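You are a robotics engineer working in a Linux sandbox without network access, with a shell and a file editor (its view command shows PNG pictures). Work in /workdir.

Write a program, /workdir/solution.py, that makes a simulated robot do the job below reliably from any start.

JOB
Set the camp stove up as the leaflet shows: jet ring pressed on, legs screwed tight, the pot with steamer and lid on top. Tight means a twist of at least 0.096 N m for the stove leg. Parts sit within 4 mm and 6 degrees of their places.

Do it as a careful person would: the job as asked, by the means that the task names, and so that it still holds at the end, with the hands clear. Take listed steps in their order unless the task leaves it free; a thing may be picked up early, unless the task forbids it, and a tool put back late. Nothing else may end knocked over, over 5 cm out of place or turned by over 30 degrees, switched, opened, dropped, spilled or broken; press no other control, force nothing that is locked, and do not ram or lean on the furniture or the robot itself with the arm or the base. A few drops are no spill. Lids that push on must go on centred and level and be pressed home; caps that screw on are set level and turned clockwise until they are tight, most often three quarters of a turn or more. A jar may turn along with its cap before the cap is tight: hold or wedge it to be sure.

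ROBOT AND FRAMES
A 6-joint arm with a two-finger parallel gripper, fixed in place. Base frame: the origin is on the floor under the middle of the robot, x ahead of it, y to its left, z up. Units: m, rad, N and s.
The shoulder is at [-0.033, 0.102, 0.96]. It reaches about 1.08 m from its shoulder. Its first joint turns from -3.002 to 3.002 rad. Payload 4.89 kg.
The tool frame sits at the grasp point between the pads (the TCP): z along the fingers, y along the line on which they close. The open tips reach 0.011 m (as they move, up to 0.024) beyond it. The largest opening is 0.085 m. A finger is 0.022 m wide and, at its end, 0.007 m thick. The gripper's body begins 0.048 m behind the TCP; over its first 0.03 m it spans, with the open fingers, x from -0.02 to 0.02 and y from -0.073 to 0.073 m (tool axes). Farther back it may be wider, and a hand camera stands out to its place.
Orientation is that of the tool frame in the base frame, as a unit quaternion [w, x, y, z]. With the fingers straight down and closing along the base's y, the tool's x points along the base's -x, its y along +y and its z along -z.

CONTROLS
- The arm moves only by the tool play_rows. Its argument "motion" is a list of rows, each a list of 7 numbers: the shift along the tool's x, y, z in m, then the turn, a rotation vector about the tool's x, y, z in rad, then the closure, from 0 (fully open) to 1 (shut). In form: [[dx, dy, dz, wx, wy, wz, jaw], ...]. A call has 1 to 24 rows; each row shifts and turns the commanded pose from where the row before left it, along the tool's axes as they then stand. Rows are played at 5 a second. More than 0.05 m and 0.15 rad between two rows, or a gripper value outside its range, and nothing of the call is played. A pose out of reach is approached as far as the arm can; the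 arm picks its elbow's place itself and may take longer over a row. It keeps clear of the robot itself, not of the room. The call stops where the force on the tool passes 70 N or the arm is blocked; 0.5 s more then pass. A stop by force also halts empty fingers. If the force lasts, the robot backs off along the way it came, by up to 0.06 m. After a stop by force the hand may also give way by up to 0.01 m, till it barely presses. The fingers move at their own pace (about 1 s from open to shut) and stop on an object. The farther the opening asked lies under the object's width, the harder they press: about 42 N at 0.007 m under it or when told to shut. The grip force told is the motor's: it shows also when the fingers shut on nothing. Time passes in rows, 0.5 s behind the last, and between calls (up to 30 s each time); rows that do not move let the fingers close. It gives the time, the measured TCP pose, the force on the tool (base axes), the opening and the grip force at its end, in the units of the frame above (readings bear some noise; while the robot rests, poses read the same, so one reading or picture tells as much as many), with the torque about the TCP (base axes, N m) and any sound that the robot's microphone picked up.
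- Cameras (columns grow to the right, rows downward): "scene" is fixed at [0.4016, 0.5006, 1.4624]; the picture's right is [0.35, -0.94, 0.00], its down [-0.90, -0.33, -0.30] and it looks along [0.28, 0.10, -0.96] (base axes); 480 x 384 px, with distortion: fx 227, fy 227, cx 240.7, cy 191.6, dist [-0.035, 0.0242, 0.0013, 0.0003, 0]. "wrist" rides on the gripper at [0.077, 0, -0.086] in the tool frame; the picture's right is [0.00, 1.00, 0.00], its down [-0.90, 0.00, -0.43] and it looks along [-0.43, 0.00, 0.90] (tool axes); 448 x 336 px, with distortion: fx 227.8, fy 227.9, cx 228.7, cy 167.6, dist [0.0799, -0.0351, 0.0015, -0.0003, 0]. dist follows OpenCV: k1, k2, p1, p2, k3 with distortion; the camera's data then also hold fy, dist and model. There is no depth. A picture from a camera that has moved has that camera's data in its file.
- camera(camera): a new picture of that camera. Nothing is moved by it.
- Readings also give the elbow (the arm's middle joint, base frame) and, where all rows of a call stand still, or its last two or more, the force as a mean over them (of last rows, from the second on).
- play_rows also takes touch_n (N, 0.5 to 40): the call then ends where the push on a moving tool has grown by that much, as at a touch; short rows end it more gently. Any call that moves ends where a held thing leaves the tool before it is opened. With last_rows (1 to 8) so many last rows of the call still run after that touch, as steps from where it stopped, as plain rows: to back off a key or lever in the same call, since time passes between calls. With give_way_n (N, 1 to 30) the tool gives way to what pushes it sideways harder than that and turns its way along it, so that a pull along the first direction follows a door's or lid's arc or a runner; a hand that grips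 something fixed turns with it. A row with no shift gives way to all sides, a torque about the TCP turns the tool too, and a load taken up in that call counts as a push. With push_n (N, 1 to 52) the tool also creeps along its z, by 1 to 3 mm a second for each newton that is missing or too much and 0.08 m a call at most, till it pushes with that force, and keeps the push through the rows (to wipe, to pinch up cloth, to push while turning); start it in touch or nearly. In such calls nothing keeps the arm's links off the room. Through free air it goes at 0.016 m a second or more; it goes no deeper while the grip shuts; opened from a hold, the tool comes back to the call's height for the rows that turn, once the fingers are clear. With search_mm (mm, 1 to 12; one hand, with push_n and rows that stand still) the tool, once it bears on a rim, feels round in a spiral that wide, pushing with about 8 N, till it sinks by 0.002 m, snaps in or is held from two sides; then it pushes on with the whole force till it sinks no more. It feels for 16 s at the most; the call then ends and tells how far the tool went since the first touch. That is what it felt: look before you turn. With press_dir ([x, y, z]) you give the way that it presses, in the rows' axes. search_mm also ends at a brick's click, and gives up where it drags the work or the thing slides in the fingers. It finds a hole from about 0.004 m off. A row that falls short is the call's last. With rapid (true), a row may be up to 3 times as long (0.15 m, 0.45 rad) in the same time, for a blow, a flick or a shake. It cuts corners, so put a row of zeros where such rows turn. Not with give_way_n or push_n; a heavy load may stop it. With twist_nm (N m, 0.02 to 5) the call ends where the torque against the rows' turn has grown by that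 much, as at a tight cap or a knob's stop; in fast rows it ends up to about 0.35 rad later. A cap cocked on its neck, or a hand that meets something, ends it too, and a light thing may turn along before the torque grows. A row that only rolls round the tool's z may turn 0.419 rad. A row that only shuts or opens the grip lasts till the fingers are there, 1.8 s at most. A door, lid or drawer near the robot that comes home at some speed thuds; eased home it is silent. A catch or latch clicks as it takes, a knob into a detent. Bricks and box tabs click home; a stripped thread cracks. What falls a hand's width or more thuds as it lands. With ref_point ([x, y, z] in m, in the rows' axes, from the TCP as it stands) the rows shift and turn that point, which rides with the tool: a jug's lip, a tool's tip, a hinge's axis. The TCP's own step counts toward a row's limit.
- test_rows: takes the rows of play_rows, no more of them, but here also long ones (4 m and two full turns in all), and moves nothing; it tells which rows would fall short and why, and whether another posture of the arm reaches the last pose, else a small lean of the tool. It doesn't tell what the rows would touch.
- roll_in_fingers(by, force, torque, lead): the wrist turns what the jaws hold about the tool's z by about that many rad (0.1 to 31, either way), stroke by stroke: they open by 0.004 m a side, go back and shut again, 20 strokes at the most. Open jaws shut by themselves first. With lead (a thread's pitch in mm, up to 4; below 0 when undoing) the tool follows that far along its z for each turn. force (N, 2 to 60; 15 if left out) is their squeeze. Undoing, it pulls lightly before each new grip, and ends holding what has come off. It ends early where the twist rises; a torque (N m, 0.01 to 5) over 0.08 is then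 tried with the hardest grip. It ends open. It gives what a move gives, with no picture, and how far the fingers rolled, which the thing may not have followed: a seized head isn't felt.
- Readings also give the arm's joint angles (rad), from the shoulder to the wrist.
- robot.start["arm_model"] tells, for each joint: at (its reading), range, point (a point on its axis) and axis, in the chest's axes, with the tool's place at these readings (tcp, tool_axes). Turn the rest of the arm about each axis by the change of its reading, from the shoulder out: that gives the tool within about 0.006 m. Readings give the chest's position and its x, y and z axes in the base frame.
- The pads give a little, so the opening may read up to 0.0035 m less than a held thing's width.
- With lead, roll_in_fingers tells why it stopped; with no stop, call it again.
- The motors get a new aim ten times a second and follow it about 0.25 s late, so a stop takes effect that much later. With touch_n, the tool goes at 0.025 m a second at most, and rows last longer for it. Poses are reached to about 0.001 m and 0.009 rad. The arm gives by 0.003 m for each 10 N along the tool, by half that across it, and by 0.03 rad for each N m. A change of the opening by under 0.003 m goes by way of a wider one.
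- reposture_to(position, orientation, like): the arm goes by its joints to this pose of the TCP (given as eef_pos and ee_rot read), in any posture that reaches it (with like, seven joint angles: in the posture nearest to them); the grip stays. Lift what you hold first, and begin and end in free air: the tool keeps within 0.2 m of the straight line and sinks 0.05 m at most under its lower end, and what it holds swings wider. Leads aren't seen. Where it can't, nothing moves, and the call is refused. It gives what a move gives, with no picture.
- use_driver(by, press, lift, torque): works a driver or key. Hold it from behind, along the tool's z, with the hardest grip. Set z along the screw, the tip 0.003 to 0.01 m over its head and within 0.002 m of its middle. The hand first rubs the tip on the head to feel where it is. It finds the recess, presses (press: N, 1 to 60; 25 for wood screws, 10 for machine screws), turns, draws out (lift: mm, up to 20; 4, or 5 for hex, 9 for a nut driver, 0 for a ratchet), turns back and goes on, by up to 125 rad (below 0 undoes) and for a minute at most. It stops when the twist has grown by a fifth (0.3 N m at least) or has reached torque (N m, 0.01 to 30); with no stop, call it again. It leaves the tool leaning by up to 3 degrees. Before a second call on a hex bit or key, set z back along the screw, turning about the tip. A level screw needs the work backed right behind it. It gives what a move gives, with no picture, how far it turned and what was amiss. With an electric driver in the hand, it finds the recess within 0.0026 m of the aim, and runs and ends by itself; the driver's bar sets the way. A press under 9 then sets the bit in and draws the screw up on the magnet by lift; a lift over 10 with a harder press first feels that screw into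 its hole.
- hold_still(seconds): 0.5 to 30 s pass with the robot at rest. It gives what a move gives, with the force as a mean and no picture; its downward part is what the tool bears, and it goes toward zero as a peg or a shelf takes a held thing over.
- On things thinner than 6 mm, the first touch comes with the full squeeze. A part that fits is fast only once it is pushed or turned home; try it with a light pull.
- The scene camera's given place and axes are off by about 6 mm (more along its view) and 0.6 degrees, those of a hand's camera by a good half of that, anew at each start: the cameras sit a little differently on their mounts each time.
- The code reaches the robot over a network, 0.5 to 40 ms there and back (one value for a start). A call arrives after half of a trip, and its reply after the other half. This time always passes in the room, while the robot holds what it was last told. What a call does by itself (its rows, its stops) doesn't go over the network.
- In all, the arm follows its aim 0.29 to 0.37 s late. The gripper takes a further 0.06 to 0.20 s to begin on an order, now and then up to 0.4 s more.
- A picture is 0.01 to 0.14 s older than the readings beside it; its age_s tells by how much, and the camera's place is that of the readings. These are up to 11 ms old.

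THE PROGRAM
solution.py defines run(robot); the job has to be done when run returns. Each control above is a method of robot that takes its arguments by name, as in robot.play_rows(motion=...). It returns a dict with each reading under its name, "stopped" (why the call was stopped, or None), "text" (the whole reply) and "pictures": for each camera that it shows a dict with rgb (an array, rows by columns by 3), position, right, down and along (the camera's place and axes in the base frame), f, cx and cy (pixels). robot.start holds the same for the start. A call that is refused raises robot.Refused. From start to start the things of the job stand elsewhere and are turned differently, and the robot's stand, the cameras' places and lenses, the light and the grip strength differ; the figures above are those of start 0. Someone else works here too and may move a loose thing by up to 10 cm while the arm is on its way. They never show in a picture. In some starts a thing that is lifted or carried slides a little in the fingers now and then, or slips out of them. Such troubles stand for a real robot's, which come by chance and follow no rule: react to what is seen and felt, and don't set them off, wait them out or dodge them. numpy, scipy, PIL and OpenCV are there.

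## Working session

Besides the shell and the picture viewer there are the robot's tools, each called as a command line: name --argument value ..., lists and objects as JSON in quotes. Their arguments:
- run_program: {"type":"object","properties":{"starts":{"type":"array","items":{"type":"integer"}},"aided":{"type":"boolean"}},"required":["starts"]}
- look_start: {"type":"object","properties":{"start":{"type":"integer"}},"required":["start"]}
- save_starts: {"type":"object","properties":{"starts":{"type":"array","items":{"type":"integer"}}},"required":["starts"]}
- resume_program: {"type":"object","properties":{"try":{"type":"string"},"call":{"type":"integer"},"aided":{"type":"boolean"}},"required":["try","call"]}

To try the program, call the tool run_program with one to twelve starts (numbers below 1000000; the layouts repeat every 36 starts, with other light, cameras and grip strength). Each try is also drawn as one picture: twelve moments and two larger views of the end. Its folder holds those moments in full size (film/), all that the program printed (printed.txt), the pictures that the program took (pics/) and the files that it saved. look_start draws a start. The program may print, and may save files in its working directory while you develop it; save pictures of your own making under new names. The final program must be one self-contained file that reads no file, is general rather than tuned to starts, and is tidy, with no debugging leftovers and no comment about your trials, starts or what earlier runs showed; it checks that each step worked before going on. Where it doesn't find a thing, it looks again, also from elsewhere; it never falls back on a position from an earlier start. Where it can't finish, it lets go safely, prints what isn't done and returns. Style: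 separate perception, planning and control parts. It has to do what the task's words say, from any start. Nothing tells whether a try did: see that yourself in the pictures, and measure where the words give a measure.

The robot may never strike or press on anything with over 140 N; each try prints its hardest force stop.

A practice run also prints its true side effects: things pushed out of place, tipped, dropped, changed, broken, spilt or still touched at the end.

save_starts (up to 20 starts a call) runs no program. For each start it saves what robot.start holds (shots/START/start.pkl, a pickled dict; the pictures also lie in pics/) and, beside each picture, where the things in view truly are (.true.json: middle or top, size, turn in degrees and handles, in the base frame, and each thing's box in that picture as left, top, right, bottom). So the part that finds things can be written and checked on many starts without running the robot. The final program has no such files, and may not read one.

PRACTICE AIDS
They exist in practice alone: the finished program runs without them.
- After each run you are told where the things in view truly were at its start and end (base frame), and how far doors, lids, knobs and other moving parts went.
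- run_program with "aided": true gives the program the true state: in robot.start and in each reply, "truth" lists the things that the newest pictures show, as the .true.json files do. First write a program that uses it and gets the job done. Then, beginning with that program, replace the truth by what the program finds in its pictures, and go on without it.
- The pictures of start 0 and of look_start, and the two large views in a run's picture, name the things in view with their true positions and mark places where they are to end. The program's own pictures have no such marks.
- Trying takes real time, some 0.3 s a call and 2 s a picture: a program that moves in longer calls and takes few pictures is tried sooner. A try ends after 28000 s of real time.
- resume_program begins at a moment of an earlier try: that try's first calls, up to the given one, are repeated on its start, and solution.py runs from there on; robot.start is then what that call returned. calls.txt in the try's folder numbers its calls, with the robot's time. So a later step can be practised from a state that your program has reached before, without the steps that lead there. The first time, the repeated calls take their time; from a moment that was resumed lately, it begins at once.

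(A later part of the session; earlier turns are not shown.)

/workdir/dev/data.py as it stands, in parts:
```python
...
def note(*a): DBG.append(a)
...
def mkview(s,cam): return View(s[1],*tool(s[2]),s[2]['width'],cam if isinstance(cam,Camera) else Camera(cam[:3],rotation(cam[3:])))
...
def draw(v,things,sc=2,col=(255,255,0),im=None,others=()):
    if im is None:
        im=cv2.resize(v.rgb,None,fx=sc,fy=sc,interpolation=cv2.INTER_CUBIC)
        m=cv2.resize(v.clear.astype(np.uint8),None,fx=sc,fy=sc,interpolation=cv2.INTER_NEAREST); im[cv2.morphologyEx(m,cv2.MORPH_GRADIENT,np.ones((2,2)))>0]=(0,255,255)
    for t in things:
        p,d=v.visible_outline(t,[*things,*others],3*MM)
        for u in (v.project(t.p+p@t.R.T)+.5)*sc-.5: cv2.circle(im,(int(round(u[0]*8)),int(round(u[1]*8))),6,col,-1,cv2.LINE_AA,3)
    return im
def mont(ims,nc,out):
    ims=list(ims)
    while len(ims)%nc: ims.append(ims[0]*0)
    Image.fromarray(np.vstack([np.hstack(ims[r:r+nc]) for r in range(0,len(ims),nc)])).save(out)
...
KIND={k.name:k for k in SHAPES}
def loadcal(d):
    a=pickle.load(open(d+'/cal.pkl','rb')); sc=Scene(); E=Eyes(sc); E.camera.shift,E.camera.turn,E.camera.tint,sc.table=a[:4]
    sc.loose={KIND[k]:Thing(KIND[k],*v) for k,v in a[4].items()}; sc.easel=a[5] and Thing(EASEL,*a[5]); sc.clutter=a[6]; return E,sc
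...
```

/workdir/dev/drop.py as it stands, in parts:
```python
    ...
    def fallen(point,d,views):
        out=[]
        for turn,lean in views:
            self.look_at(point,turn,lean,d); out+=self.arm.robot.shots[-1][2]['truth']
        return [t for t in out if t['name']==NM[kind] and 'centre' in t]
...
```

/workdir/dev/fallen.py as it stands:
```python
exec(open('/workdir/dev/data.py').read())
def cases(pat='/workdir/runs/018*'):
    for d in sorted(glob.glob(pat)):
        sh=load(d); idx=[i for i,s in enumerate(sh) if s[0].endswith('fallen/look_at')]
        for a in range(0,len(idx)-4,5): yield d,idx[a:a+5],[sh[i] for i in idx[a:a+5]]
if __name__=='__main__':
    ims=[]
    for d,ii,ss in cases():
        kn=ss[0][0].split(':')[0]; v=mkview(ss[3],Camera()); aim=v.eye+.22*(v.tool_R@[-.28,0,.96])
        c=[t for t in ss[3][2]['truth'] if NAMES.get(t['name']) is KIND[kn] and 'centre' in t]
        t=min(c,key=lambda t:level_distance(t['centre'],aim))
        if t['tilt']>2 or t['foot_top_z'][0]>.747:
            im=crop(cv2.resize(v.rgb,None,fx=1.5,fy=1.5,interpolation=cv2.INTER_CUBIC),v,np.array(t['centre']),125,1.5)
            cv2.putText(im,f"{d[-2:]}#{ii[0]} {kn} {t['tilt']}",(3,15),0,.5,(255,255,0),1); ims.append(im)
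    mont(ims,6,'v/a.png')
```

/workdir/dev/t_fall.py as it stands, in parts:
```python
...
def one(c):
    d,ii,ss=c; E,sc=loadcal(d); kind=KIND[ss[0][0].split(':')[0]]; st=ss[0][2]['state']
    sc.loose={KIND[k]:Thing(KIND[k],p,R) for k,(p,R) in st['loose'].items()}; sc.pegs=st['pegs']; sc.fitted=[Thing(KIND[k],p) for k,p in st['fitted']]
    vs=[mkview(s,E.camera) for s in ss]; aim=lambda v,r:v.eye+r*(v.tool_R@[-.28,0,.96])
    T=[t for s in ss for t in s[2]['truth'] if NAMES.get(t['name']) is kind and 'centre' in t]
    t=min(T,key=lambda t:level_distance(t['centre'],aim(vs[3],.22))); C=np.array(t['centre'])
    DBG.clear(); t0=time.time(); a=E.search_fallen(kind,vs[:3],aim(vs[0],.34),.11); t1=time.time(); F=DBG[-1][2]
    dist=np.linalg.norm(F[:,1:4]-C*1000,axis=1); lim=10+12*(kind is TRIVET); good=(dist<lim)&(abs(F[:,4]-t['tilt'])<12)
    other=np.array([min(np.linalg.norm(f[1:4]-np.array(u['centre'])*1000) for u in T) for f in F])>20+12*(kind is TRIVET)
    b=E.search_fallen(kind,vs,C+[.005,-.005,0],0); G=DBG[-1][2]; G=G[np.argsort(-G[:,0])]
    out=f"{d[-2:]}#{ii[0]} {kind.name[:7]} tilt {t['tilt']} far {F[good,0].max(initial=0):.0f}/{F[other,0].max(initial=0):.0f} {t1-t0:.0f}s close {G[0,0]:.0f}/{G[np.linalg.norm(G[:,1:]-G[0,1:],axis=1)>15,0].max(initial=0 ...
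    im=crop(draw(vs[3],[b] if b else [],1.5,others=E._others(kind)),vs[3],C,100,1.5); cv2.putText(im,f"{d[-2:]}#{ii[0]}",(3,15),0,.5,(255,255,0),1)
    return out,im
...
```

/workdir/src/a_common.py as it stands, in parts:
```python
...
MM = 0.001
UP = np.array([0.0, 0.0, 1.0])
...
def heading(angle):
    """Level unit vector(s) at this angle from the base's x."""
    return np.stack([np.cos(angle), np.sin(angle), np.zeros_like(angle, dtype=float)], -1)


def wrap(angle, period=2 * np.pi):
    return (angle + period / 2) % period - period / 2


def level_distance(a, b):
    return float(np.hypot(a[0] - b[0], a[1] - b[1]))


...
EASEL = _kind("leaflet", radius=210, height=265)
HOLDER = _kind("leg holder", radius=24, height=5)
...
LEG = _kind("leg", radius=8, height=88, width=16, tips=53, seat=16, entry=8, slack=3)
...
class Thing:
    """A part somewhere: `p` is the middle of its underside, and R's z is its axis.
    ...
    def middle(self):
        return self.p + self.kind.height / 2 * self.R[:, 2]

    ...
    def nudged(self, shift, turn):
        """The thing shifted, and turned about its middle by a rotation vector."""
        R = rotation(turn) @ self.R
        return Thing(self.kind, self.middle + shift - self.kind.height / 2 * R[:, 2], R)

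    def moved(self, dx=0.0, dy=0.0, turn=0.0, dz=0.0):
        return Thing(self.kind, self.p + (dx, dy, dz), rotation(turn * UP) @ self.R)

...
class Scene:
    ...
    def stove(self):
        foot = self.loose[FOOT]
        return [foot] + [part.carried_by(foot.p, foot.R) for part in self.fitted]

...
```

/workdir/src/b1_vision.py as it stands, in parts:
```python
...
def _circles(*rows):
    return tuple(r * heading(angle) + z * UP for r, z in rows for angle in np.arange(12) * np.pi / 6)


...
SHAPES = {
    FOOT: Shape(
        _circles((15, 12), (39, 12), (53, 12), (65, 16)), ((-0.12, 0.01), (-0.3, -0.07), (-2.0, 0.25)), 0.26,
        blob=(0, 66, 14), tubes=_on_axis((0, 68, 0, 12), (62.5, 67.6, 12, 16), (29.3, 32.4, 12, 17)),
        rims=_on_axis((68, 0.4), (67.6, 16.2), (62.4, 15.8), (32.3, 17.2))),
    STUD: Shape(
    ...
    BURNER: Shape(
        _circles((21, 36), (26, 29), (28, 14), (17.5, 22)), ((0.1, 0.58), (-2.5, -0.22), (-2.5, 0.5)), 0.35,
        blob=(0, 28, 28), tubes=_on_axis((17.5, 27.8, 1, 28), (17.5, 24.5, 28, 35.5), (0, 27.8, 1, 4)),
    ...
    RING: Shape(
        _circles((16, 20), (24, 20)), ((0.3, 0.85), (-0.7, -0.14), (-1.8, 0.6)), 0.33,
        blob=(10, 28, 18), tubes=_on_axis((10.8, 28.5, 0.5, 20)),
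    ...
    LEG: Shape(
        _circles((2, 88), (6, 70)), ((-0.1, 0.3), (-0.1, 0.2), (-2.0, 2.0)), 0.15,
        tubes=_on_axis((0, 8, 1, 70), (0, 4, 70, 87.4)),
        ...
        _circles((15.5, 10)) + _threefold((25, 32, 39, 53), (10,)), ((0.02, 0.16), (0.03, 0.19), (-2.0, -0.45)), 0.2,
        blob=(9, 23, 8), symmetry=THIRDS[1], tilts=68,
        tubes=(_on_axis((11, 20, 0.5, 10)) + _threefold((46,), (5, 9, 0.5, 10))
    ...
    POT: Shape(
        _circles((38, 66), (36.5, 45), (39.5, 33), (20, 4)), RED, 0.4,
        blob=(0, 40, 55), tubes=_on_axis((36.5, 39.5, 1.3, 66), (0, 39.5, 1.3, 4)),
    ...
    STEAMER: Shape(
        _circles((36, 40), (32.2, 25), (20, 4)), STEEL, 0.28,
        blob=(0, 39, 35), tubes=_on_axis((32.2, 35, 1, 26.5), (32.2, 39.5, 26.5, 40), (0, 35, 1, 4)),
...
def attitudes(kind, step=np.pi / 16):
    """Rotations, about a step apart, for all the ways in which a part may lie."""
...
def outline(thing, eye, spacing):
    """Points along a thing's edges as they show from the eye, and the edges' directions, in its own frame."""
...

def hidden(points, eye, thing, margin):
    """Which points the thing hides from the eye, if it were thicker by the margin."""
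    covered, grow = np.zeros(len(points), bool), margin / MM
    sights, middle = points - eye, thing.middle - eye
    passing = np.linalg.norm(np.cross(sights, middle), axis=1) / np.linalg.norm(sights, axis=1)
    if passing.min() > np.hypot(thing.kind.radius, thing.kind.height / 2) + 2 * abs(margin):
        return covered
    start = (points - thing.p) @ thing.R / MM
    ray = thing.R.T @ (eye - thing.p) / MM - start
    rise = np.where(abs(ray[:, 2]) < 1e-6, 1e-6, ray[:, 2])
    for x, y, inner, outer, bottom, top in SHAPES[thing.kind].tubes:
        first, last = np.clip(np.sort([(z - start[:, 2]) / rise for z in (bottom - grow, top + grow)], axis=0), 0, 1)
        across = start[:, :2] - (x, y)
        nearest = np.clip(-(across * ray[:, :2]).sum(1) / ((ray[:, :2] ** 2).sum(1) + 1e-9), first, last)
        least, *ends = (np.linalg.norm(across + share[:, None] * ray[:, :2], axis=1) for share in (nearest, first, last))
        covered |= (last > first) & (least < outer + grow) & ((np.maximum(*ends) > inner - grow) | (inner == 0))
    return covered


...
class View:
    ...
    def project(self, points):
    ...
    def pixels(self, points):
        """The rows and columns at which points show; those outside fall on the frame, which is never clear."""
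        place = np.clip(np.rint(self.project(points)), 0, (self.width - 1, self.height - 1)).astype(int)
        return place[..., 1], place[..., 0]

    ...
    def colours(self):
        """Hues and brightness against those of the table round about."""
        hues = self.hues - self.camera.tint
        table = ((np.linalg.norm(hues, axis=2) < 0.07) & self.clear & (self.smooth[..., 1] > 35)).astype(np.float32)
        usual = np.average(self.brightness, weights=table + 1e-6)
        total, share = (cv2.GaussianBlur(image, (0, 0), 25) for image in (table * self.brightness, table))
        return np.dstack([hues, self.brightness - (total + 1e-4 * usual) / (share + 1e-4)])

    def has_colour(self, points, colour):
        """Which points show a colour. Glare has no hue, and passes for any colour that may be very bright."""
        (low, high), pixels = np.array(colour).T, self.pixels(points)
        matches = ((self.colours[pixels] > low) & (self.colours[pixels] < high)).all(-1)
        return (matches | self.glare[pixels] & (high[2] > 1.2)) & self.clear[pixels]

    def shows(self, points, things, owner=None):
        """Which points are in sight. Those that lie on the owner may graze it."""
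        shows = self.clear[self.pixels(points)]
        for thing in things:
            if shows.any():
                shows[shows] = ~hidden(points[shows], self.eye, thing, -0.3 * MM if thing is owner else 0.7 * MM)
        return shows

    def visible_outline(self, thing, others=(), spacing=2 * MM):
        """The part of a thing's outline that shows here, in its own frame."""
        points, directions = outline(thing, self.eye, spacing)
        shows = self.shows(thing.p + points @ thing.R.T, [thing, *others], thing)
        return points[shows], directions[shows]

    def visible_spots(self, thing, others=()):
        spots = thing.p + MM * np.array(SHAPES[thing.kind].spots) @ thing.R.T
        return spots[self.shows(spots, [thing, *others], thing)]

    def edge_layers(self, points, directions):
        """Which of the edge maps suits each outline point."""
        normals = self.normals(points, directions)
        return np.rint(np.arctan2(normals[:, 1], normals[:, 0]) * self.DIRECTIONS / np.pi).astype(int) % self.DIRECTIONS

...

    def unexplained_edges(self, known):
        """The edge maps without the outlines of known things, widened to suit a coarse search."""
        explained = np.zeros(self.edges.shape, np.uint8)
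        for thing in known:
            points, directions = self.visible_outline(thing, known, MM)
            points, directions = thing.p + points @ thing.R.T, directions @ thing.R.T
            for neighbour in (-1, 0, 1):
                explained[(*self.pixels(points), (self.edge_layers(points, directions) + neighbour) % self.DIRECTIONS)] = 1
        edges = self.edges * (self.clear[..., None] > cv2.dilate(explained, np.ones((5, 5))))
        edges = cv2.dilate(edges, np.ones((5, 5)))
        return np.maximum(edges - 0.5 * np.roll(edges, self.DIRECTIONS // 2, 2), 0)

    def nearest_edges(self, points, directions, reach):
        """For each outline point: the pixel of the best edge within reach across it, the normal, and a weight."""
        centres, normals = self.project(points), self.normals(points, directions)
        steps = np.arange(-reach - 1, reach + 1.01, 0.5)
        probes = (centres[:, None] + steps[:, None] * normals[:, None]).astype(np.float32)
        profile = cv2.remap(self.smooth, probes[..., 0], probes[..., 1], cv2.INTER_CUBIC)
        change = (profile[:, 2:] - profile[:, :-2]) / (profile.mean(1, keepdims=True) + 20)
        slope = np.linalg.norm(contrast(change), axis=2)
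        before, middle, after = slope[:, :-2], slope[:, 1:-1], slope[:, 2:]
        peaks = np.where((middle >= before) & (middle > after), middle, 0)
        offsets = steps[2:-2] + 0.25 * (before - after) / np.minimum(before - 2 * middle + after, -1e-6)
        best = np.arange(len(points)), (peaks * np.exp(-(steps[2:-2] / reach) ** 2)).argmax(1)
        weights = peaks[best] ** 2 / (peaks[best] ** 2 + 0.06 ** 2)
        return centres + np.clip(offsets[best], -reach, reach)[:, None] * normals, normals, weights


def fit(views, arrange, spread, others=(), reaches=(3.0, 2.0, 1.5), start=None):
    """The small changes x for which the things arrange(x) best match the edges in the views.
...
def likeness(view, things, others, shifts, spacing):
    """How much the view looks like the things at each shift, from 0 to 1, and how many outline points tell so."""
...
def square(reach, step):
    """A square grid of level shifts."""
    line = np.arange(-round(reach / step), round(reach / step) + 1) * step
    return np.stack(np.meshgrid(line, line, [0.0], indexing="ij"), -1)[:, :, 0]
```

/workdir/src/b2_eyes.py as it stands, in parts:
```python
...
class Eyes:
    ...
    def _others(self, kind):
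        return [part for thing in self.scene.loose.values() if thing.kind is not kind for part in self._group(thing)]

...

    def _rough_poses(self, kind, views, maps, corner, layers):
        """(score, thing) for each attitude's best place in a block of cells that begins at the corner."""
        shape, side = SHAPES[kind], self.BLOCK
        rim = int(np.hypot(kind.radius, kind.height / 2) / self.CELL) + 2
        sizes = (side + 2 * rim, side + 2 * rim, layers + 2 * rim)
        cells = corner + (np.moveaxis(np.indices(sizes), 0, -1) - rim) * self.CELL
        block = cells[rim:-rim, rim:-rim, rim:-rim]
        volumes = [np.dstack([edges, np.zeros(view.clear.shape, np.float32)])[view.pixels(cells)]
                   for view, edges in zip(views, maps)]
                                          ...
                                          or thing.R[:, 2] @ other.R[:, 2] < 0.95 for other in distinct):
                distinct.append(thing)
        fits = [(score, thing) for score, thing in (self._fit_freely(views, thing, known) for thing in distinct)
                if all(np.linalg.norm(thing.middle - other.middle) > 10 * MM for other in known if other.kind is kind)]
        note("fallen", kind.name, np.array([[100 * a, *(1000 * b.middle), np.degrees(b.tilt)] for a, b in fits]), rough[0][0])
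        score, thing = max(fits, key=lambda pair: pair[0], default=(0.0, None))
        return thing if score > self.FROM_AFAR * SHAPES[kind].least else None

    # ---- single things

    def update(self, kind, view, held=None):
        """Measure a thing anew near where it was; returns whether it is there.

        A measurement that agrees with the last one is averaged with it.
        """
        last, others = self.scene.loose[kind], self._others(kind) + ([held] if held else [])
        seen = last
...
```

View /workdir/v/a.png

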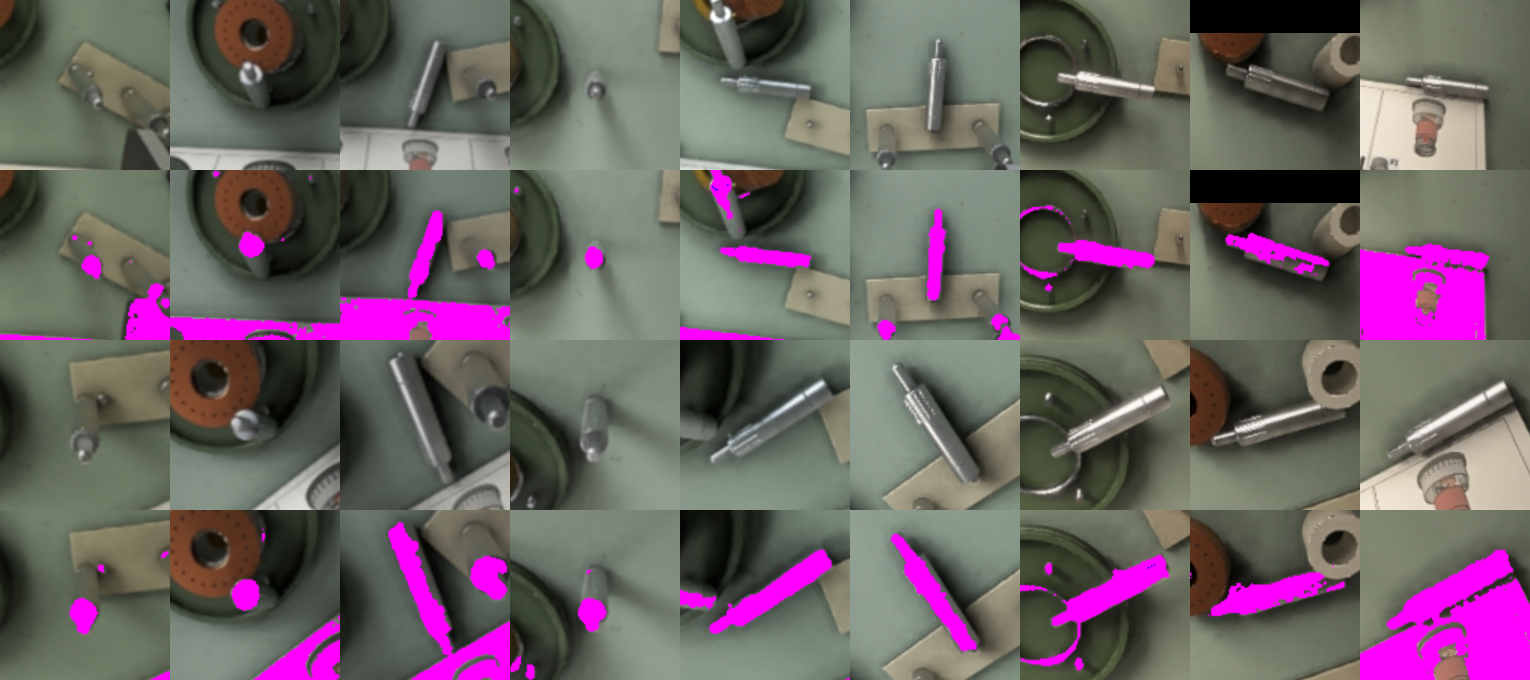

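```bash
cd /workdir; python3 - <<'E'
s=open('/workdir/src/b1_vision.py').read()
s=s.replace("_circles((2, 88), (6, 70)), ((-0.1, 0.3), (-0.1, 0.2), (-2.0, 2.0)), 0.15,","_circles((2, 88), (5.5, 70)), ((0.025, 0.22), (0.025, 0.22), (-2.0, 2.0)), 0.15,")
s=s.replace("_circles((21, 36), (26, 29), (28, 14), (17.5, 22)), (","_circles((21, 36), (26, 29), (28, 14), (17.5, 22), (16, 0)),\n        (")
s=s.replace("_circles((16, 20), (24, 20)),","_circles((16, 20), (24, 20), (20, 0)),")
s=s.replace("_circles((38, 66), (36.5, 45), (39.5, 33), (20, 4)),","_circles((38, 66), (36.5, 45), (39.5, 33), (20, 4), (20, 0)),")
s=s.replace("_circles((36, 40), (32.2, 25), (20, 4)),","_circles((36, 40), (32.2, 25), (20, 4), (20, 0)),")
s=s.replace("tilts=68","tilts=45")
s=s.replace('''def hidden(points''','''def colour_spots(thing):
    """Where a thing shows its colour. A polished leg does so only where it faces up; elsewhere it mirrors the table."""
    spots = np.array(SHAPES[thing.kind].spots)
    if thing.kind is LEG and np.sin(thing.tilt) > 0.8:
        crest = 8 * heading(np.arctan2(thing.R[2, 1], thing.R[2, 0]))
        spots = np.vstack([spots, crest + np.outer(np.linspace(4, 66, 24), UP)])
    return thing.p + MM * spots @ thing.R.T


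def hidden(points''')
s=s.replace("        spots = thing.p + MM * np.array(SHAPES[thing.kind].spots) @ thing.R.T\n        return spots[self","        spots = colour_spots(thing)\n        return spots[self")
old=s[s.index("    def unexplained_edges"):s.index("    def nearest_edges")]
new='''    def clues(self, colour, known, easel):
        """Maps for a coarse search: the edges that known things do not explain, widened, and lastly the colour."""
        explained, free = np.zeros(self.edges.shape, np.uint8), np.uint8(self.clear)
        for thing in known + [easel] * bool(easel):
            points, directions = self.visible_outline(thing, known, MM)
            points, directions = thing.p + points @ thing.R.T, directions @ thing.R.T
            for layers in self.edge_layers(points, directions) + np.array([[-1], [0], [1]]):
                explained[(*self.pixels(points), layers % self.DIRECTIONS)] = 1
        if easel:
            face = [(0.7 * z, y, z) for y in np.linspace(-0.21, 0.21, 9) for z in np.linspace(0.012, EASEL.height, 9)]
            corners = np.rint(self.project(easel.p + face @ easel.R.T)).astype(np.int32)
            cv2.fillConvexPoly(free, cv2.convexHull(corners), 0)
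        edges = cv2.dilate(self.edges * (free[..., None] > cv2.dilate(explained, np.ones((5, 5)))), np.ones((5, 5)))
        edges = np.maximum(edges - 0.5 * np.roll(edges, self.DIRECTIONS // 2, 2), 0)
        return np.uint8(255 * np.dstack([edges, self._coloured(..., colour) * free]))

'''
s=s.replace(old,new)
old=s[s.index("    def has_colour"):s.index("    def shows")]
new='''    def _coloured(self, pixels, colour):
        """Which pixels show a colour. Glare has no hue, and passes for any colour that may be very bright."""
        (low, high), colours = np.array(colour).T, self.colours[pixels]
        return (((colours > low) & (colours < high)).all(-1) | self.glare[pixels] & (high[2] > 1.2)) & self.clear[pixels]

    def has_colour(self, points, colour):
        return self._coloured(self.pixels(points), colour)

'''
s=s.replace(old,new)
open('/workdir/src/b1_vision.py','w').write(s)

s=open('/workdir/src/b2_eyes.py').read()
old=s[s.index("    def _rough_poses"):s.index("    # ---- single things")]
new='''    def _rough_poses(self, kind, clues, base, layers):
        """(score, thing) for each attitude's best place in the block of cells that stands on `base`."""
        size, rim = np.array([self.BLOCK, self.BLOCK, layers]), int(np.hypot(kind.radius, kind.height / 2) / self.CELL) + 2
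        cells = base + self.CELL * (np.moveaxis(np.indices(size + 2 * rim), 0, -1) - rim - size // 2 * (1, 1, 0))
        block = cells[rim:-rim, rim:-rim, rim:-rim]
        windows = {view: sliding_window_view(np.moveaxis(maps[view.pixels(cells)], -1, 0).copy(), size, (1, 2, 3))
                   for view, maps in clues.items()}

        def mean(view, layer, offsets):
            i, j, k = np.rint(offsets / self.CELL).astype(int).T + rim
            return windows[view][layer, i, j, k].sum(0, dtype=np.uint16) / np.float32(255 * max(len(offsets), 1))

        for R in attitudes(kind):
            thing, score = Thing(kind, base + layers // 3 * self.CELL * UP - kind.height / 2 * R[:, 2], R), 0.0
            for view in clues:
                points, directions = outline(thing, view.eye, 5 * MM + kind.radius / 6)
                points, directions, spots = thing.p + points @ R.T, directions @ R.T, colour_spots(thing)[::2]
                shows, lit = (~hidden(each, view.eye, thing, -0.3 * MM) for each in (points, spots))
                edges = mean(view, view.edge_layers(points, directions)[shows], points[shows] - thing.middle)
                score = score + edges * np.sqrt(0.05 + mean(view, -1, spots[lit] - thing.middle))
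            gap = block[0, 0, :, 2] - (thing.middle[2] - thing.bottom) - self.scene.table
            score = score / len(clues) * np.select([gap < -6 * MM, gap < 4 * MM], [0.0, 1.1], 1.0)
            best = np.unravel_index(score.argmax(), score.shape)
            yield float(score[best]), thing.nudged(block[best] - thing.middle, np.zeros(3))

    def _fit_fallen(self, views, rough, known):
        """(likeness, thing) for a free fit, and for one that stands or lies flat if it nearly does."""
        def fitted(start, sag, sway):
            def arrange(x):
                return [start.nudged(x[:3], start.R @ x[3:5].tolist().__add__([0]) + x[5] * UP)]

            spread = [5 * MM, 5 * MM, sag, sway, sway, 0.1 if SHAPES[start.kind].symmetry or start.tilt > 0.5 else 1e-6]
            return arrange(fit(views, arrange, spread, known, (4.0, 3.0, 2.0, 1.5)))[0]

        def score(thing):
            found, seen = np.array([likeness(view, [thing], known, np.zeros((1, 3)), 2 * MM) for view in views])[..., 0].T
            shares = np.minimum(seen / 60, 1)
            return float(found @ shares / max(shares.sum(), 2)) * (0.88 if thing.tilt > 2.2 else 1.0)

        free = fitted(rough, 5 * MM, 0.12)
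        yield score(free), free
        askew = wrap(free.tilt, np.pi / 2)
        if abs(askew) < 0.25:
            flat = free.nudged(np.zeros(3), askew * heading(np.arctan2(free.R[1, 2], free.R[0, 2]) - np.pi / 2))
            gap = flat.bottom - self.scene.table
            flat = fitted(flat.moved(dz=-gap), 1e-6, 1e-6) if gap < 3 * MM else fitted(flat, 5 * MM, 1e-6)
            yield 1.06 * score(flat), flat

    def _can_rest(self, thing, known):
        """Whether the table or a known thing could bear the thing, and it is not one of those itself."""
        reach = np.hypot(thing.kind.radius, thing.kind.height / 2)
        borne = any(level_distance(thing.middle, other.p) < reach + (0.07 if other.kind is HOLDER else other.kind.radius)
                    and other.top > thing.bottom - 5 * MM for other in known)
        twin = any(other.kind is thing.kind and np.linalg.norm(thing.middle - other.middle) < 12 * MM for other in known)
        return not twin and -4 * MM < thing.bottom - self.scene.table < (np.inf if borne else 4 * MM)

    def search_fallen(self, kind, views, near, reach):
        """Where a part may lie, in any attitude, within reach of a spot; the likeliest first."""
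        known, width, rough = self._others(kind), self.BLOCK * self.CELL, []
        known += [part for part in self.scene.stove() if kind is LEG and part not in known][:0]
        clues = {view: view.clues(SHAPES[kind].colour, known, self.scene.easel) for view in views}
        for base in (np.array([*near[:2], self.scene.table]) + square(reach, width)).reshape(-1, 3):
            showing = {view: maps for view, maps in clues.items()
                       if view.clear[view.pixels(base + square(width / 3, width / 3))].any()}
            top = max([thing.top for thing in known if level_distance(thing.p, base) < width + thing.kind.radius] + [base[2]])
            if len(showing) > 1:
                layers = int((top - base[2] + max(kind.radius, kind.height / 2)) / self.CELL) + 2
                rough += self._rough_poses(kind, showing, base, layers)
        starts = []
        for _, thing in sorted(rough, key=lambda pair: -pair[0]):
            neighbours = [other for other in starts if np.linalg.norm(thing.middle - other.middle) < 30 * MM]
            if len(starts) < 20 and len(neighbours) < (6 if reach else 14) and all(
                    np.linalg.norm(thing.p - other.p) > 6 * MM or thing.R[:, 2] @ other.R[:, 2] < 0.97 for other in neighbours):
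                starts.append(thing)
        fits = sorted((pair for start in starts for pair in self._fit_fallen(views, start, known)
                       if self._can_rest(pair[1], known)), key=lambda pair: -pair[0])
        note("fallen", kind.name, np.array([[100 * a, *(1000 * b.middle), np.degrees(b.tilt)] for a, b in fits]).reshape(-1, 5))
        places = []
        for score, thing in fits:
            if score > SHAPES[kind].least and all(level_distance(thing.middle, other.middle) > 0.05 for other in places):
                places.append(thing)
        return places

'''.replace("start.R @ x[3:5].tolist().__add__([0]) + x[5] * UP","start.R[:, :2] @ x[3:5] + x[5] * UP").replace("        known += [part for part in self.scene.stove() if kind is LEG and part not in known][:0]\n","")
s=s.replace(old,new)
open('/workdir/src/b2_eyes.py','w').write(s)
s=open('/workdir/dev/t_fall.py').read()
s=s.replace("b=E.search_fallen(kind,vs,C+[.005,-.005,0],0);","b=(E.search_fallen(kind,vs,C+[.005,-.005,0],0)+[None])[0];")
s=s.replace("good=(dist<lim)&(abs(F[:,4]-t['tilt'])<12)","good=dist<lim+20").replace(">20+12*",">30+12*")
open('/workdir/dev/t_fall.py','w').write(s)
E
time python3 dev/t_fall.py leg 37#69 41#12 39#66 36#70 36#26 37#62 39#80
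```

```text
36#26 jet rin tilt 7 far 55/12 7s close 57/50 err [0 0 0 0]
36#33 leg tilt 0 far 34/27 10s close 36/20 err [ 0  0 -1  0]
36#40 leg tilt 0 far 32/29 8s close 33/29 err [0 0 0 0]
36#47 leg tilt 15 far 33/32 8s close 33/27 err [ -7 -19  -2 -15]
36#70 pot tilt 0 far 67/15 8s close 68/61 err [0 0 0 0]
37#27 leg tilt 26 far 39/33 8s close 38/31 err [1 0 0 0]
37#34 leg tilt 90 far 45/28 8s close 43/25 err [-1  1  0  0]
37#41 leg tilt 17 far 39/30 9s close 31/24 err [  2   3 -10  -1]
37#62 pot tilt 1 far 47/15 8s close 47/42 err [ 0  1 -1 -1]
37#69 steamer tilt 180 far 42/16 9s close 42/29 err [1 0 0 0]
38#27 leg tilt 0 far 35/31 9s close 34/19 err [ 1  0 -1  0]
38#34 leg tilt 0 far 34/29 8s close 35/20 err [1 0 0 0]
38#41 leg tilt 0 far 29/28 9s close 31/16 err [0 0 0 0]
39#31 leg tilt 42 far 47/32 8s close 35/29 err [  6   9 -11   0]
39#38 leg tilt 0 far 33/30 8s close 37/28 err [ 0  0 -2  0]
39#45 leg tilt 90 far 34/33 8s close 49/34 err [-11 -60  42 -49]
39#66 pot tilt 52 far 58/24 8s close 58/56 err [ 1  0  1 74]
39#80 lid tilt 4 far 0/29 6s close 23/21 err [ 10   2 -30  43]
40#31 leg tilt 96 far 32/24 9s close 31/29 err [ 0  1 -2 -6]
40#38 leg tilt 0 far 34/32 8s close 34/20 err [ 0  0 -1  0]
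40#45 leg tilt 0 far 30/30 8s close 33/28 err [ 0 -1 -1  0]
41#12 burner tilt 0 far 54/8 9s close 54/31 err [ 0 -1 -1  0]
41#33 leg tilt 95 far 42/27 9s close 42/33 err [ 0  0  0 -5]
41#40 leg tilt 90 far 53/26 8s close 49/26 err [-1  0  0  0]
41#47 leg tilt 90 far 39/31 9s close 34/32 err [3 3 2 0]
real	2m30.353s
user	4m44.850s
sys	0m0.669s
```

```bash
cd /workdir; cat > dev/t_fp.py <<'E'
exec(open('/workdir/dev/fallen.py').read().split("if __name__")[0])
from multiprocessing import Pool
def one(c):
    d,ii,ss=c; E,sc=loadcal(d); kind=KIND[ss[0][0].split(':')[0]]; st=ss[0][2]['state']
    sc.loose={KIND[k]:Thing(KIND[k],p,R) for k,(p,R) in st['loose'].items()}; sc.pegs=st['pegs']; sc.fitted=[Thing(KIND[k],p) for k,p in st['fitted']]
    vs=[mkview(s,E.camera) for s in ss]; aim=lambda v,r:v.eye+r*(v.tool_R@[-.28,0,.96])
    a=E.search_fallen(kind,vs[:3],aim(vs[0],.34),.11); im=None
    for t,col in zip(a,[(255,255,0),(255,0,0),(0,0,255),(255,0,255)]): im=draw(vs[0],[t],1.5,col,im)
    print(d[-2:],ii[0],[(int(np.degrees(t.tilt)),int((t.bottom-.74)*1000)) for t in a],flush=True)
    return im[60:420,100:580]
cs=[c for c in cases() if f"{c[0][-2:]}#{c[1][0]}" in sys.argv[1:]]
mont(Pool(2).map(one,cs),3,'v/a.png')
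E
python3 dev/t_fp.py 36#33 37#27 38#27 38#41 40#38 41#47
```

```text
37 27 [(25, 11), (89, 0), (101, -2), (90, 0), (69, -2)]
36 33 [(0, 0), (89, 0), (90, 0)]
38 27 [(0, 4), (45, 0)]
38 41 [(12, 3), (0, 0), (90, 0), (122, 0)]
40 38 [(0, 4), (90, 0), (90, 0), (90, 0)]
41 47 [(89, 0), (97, 8), (90, 2)]
```

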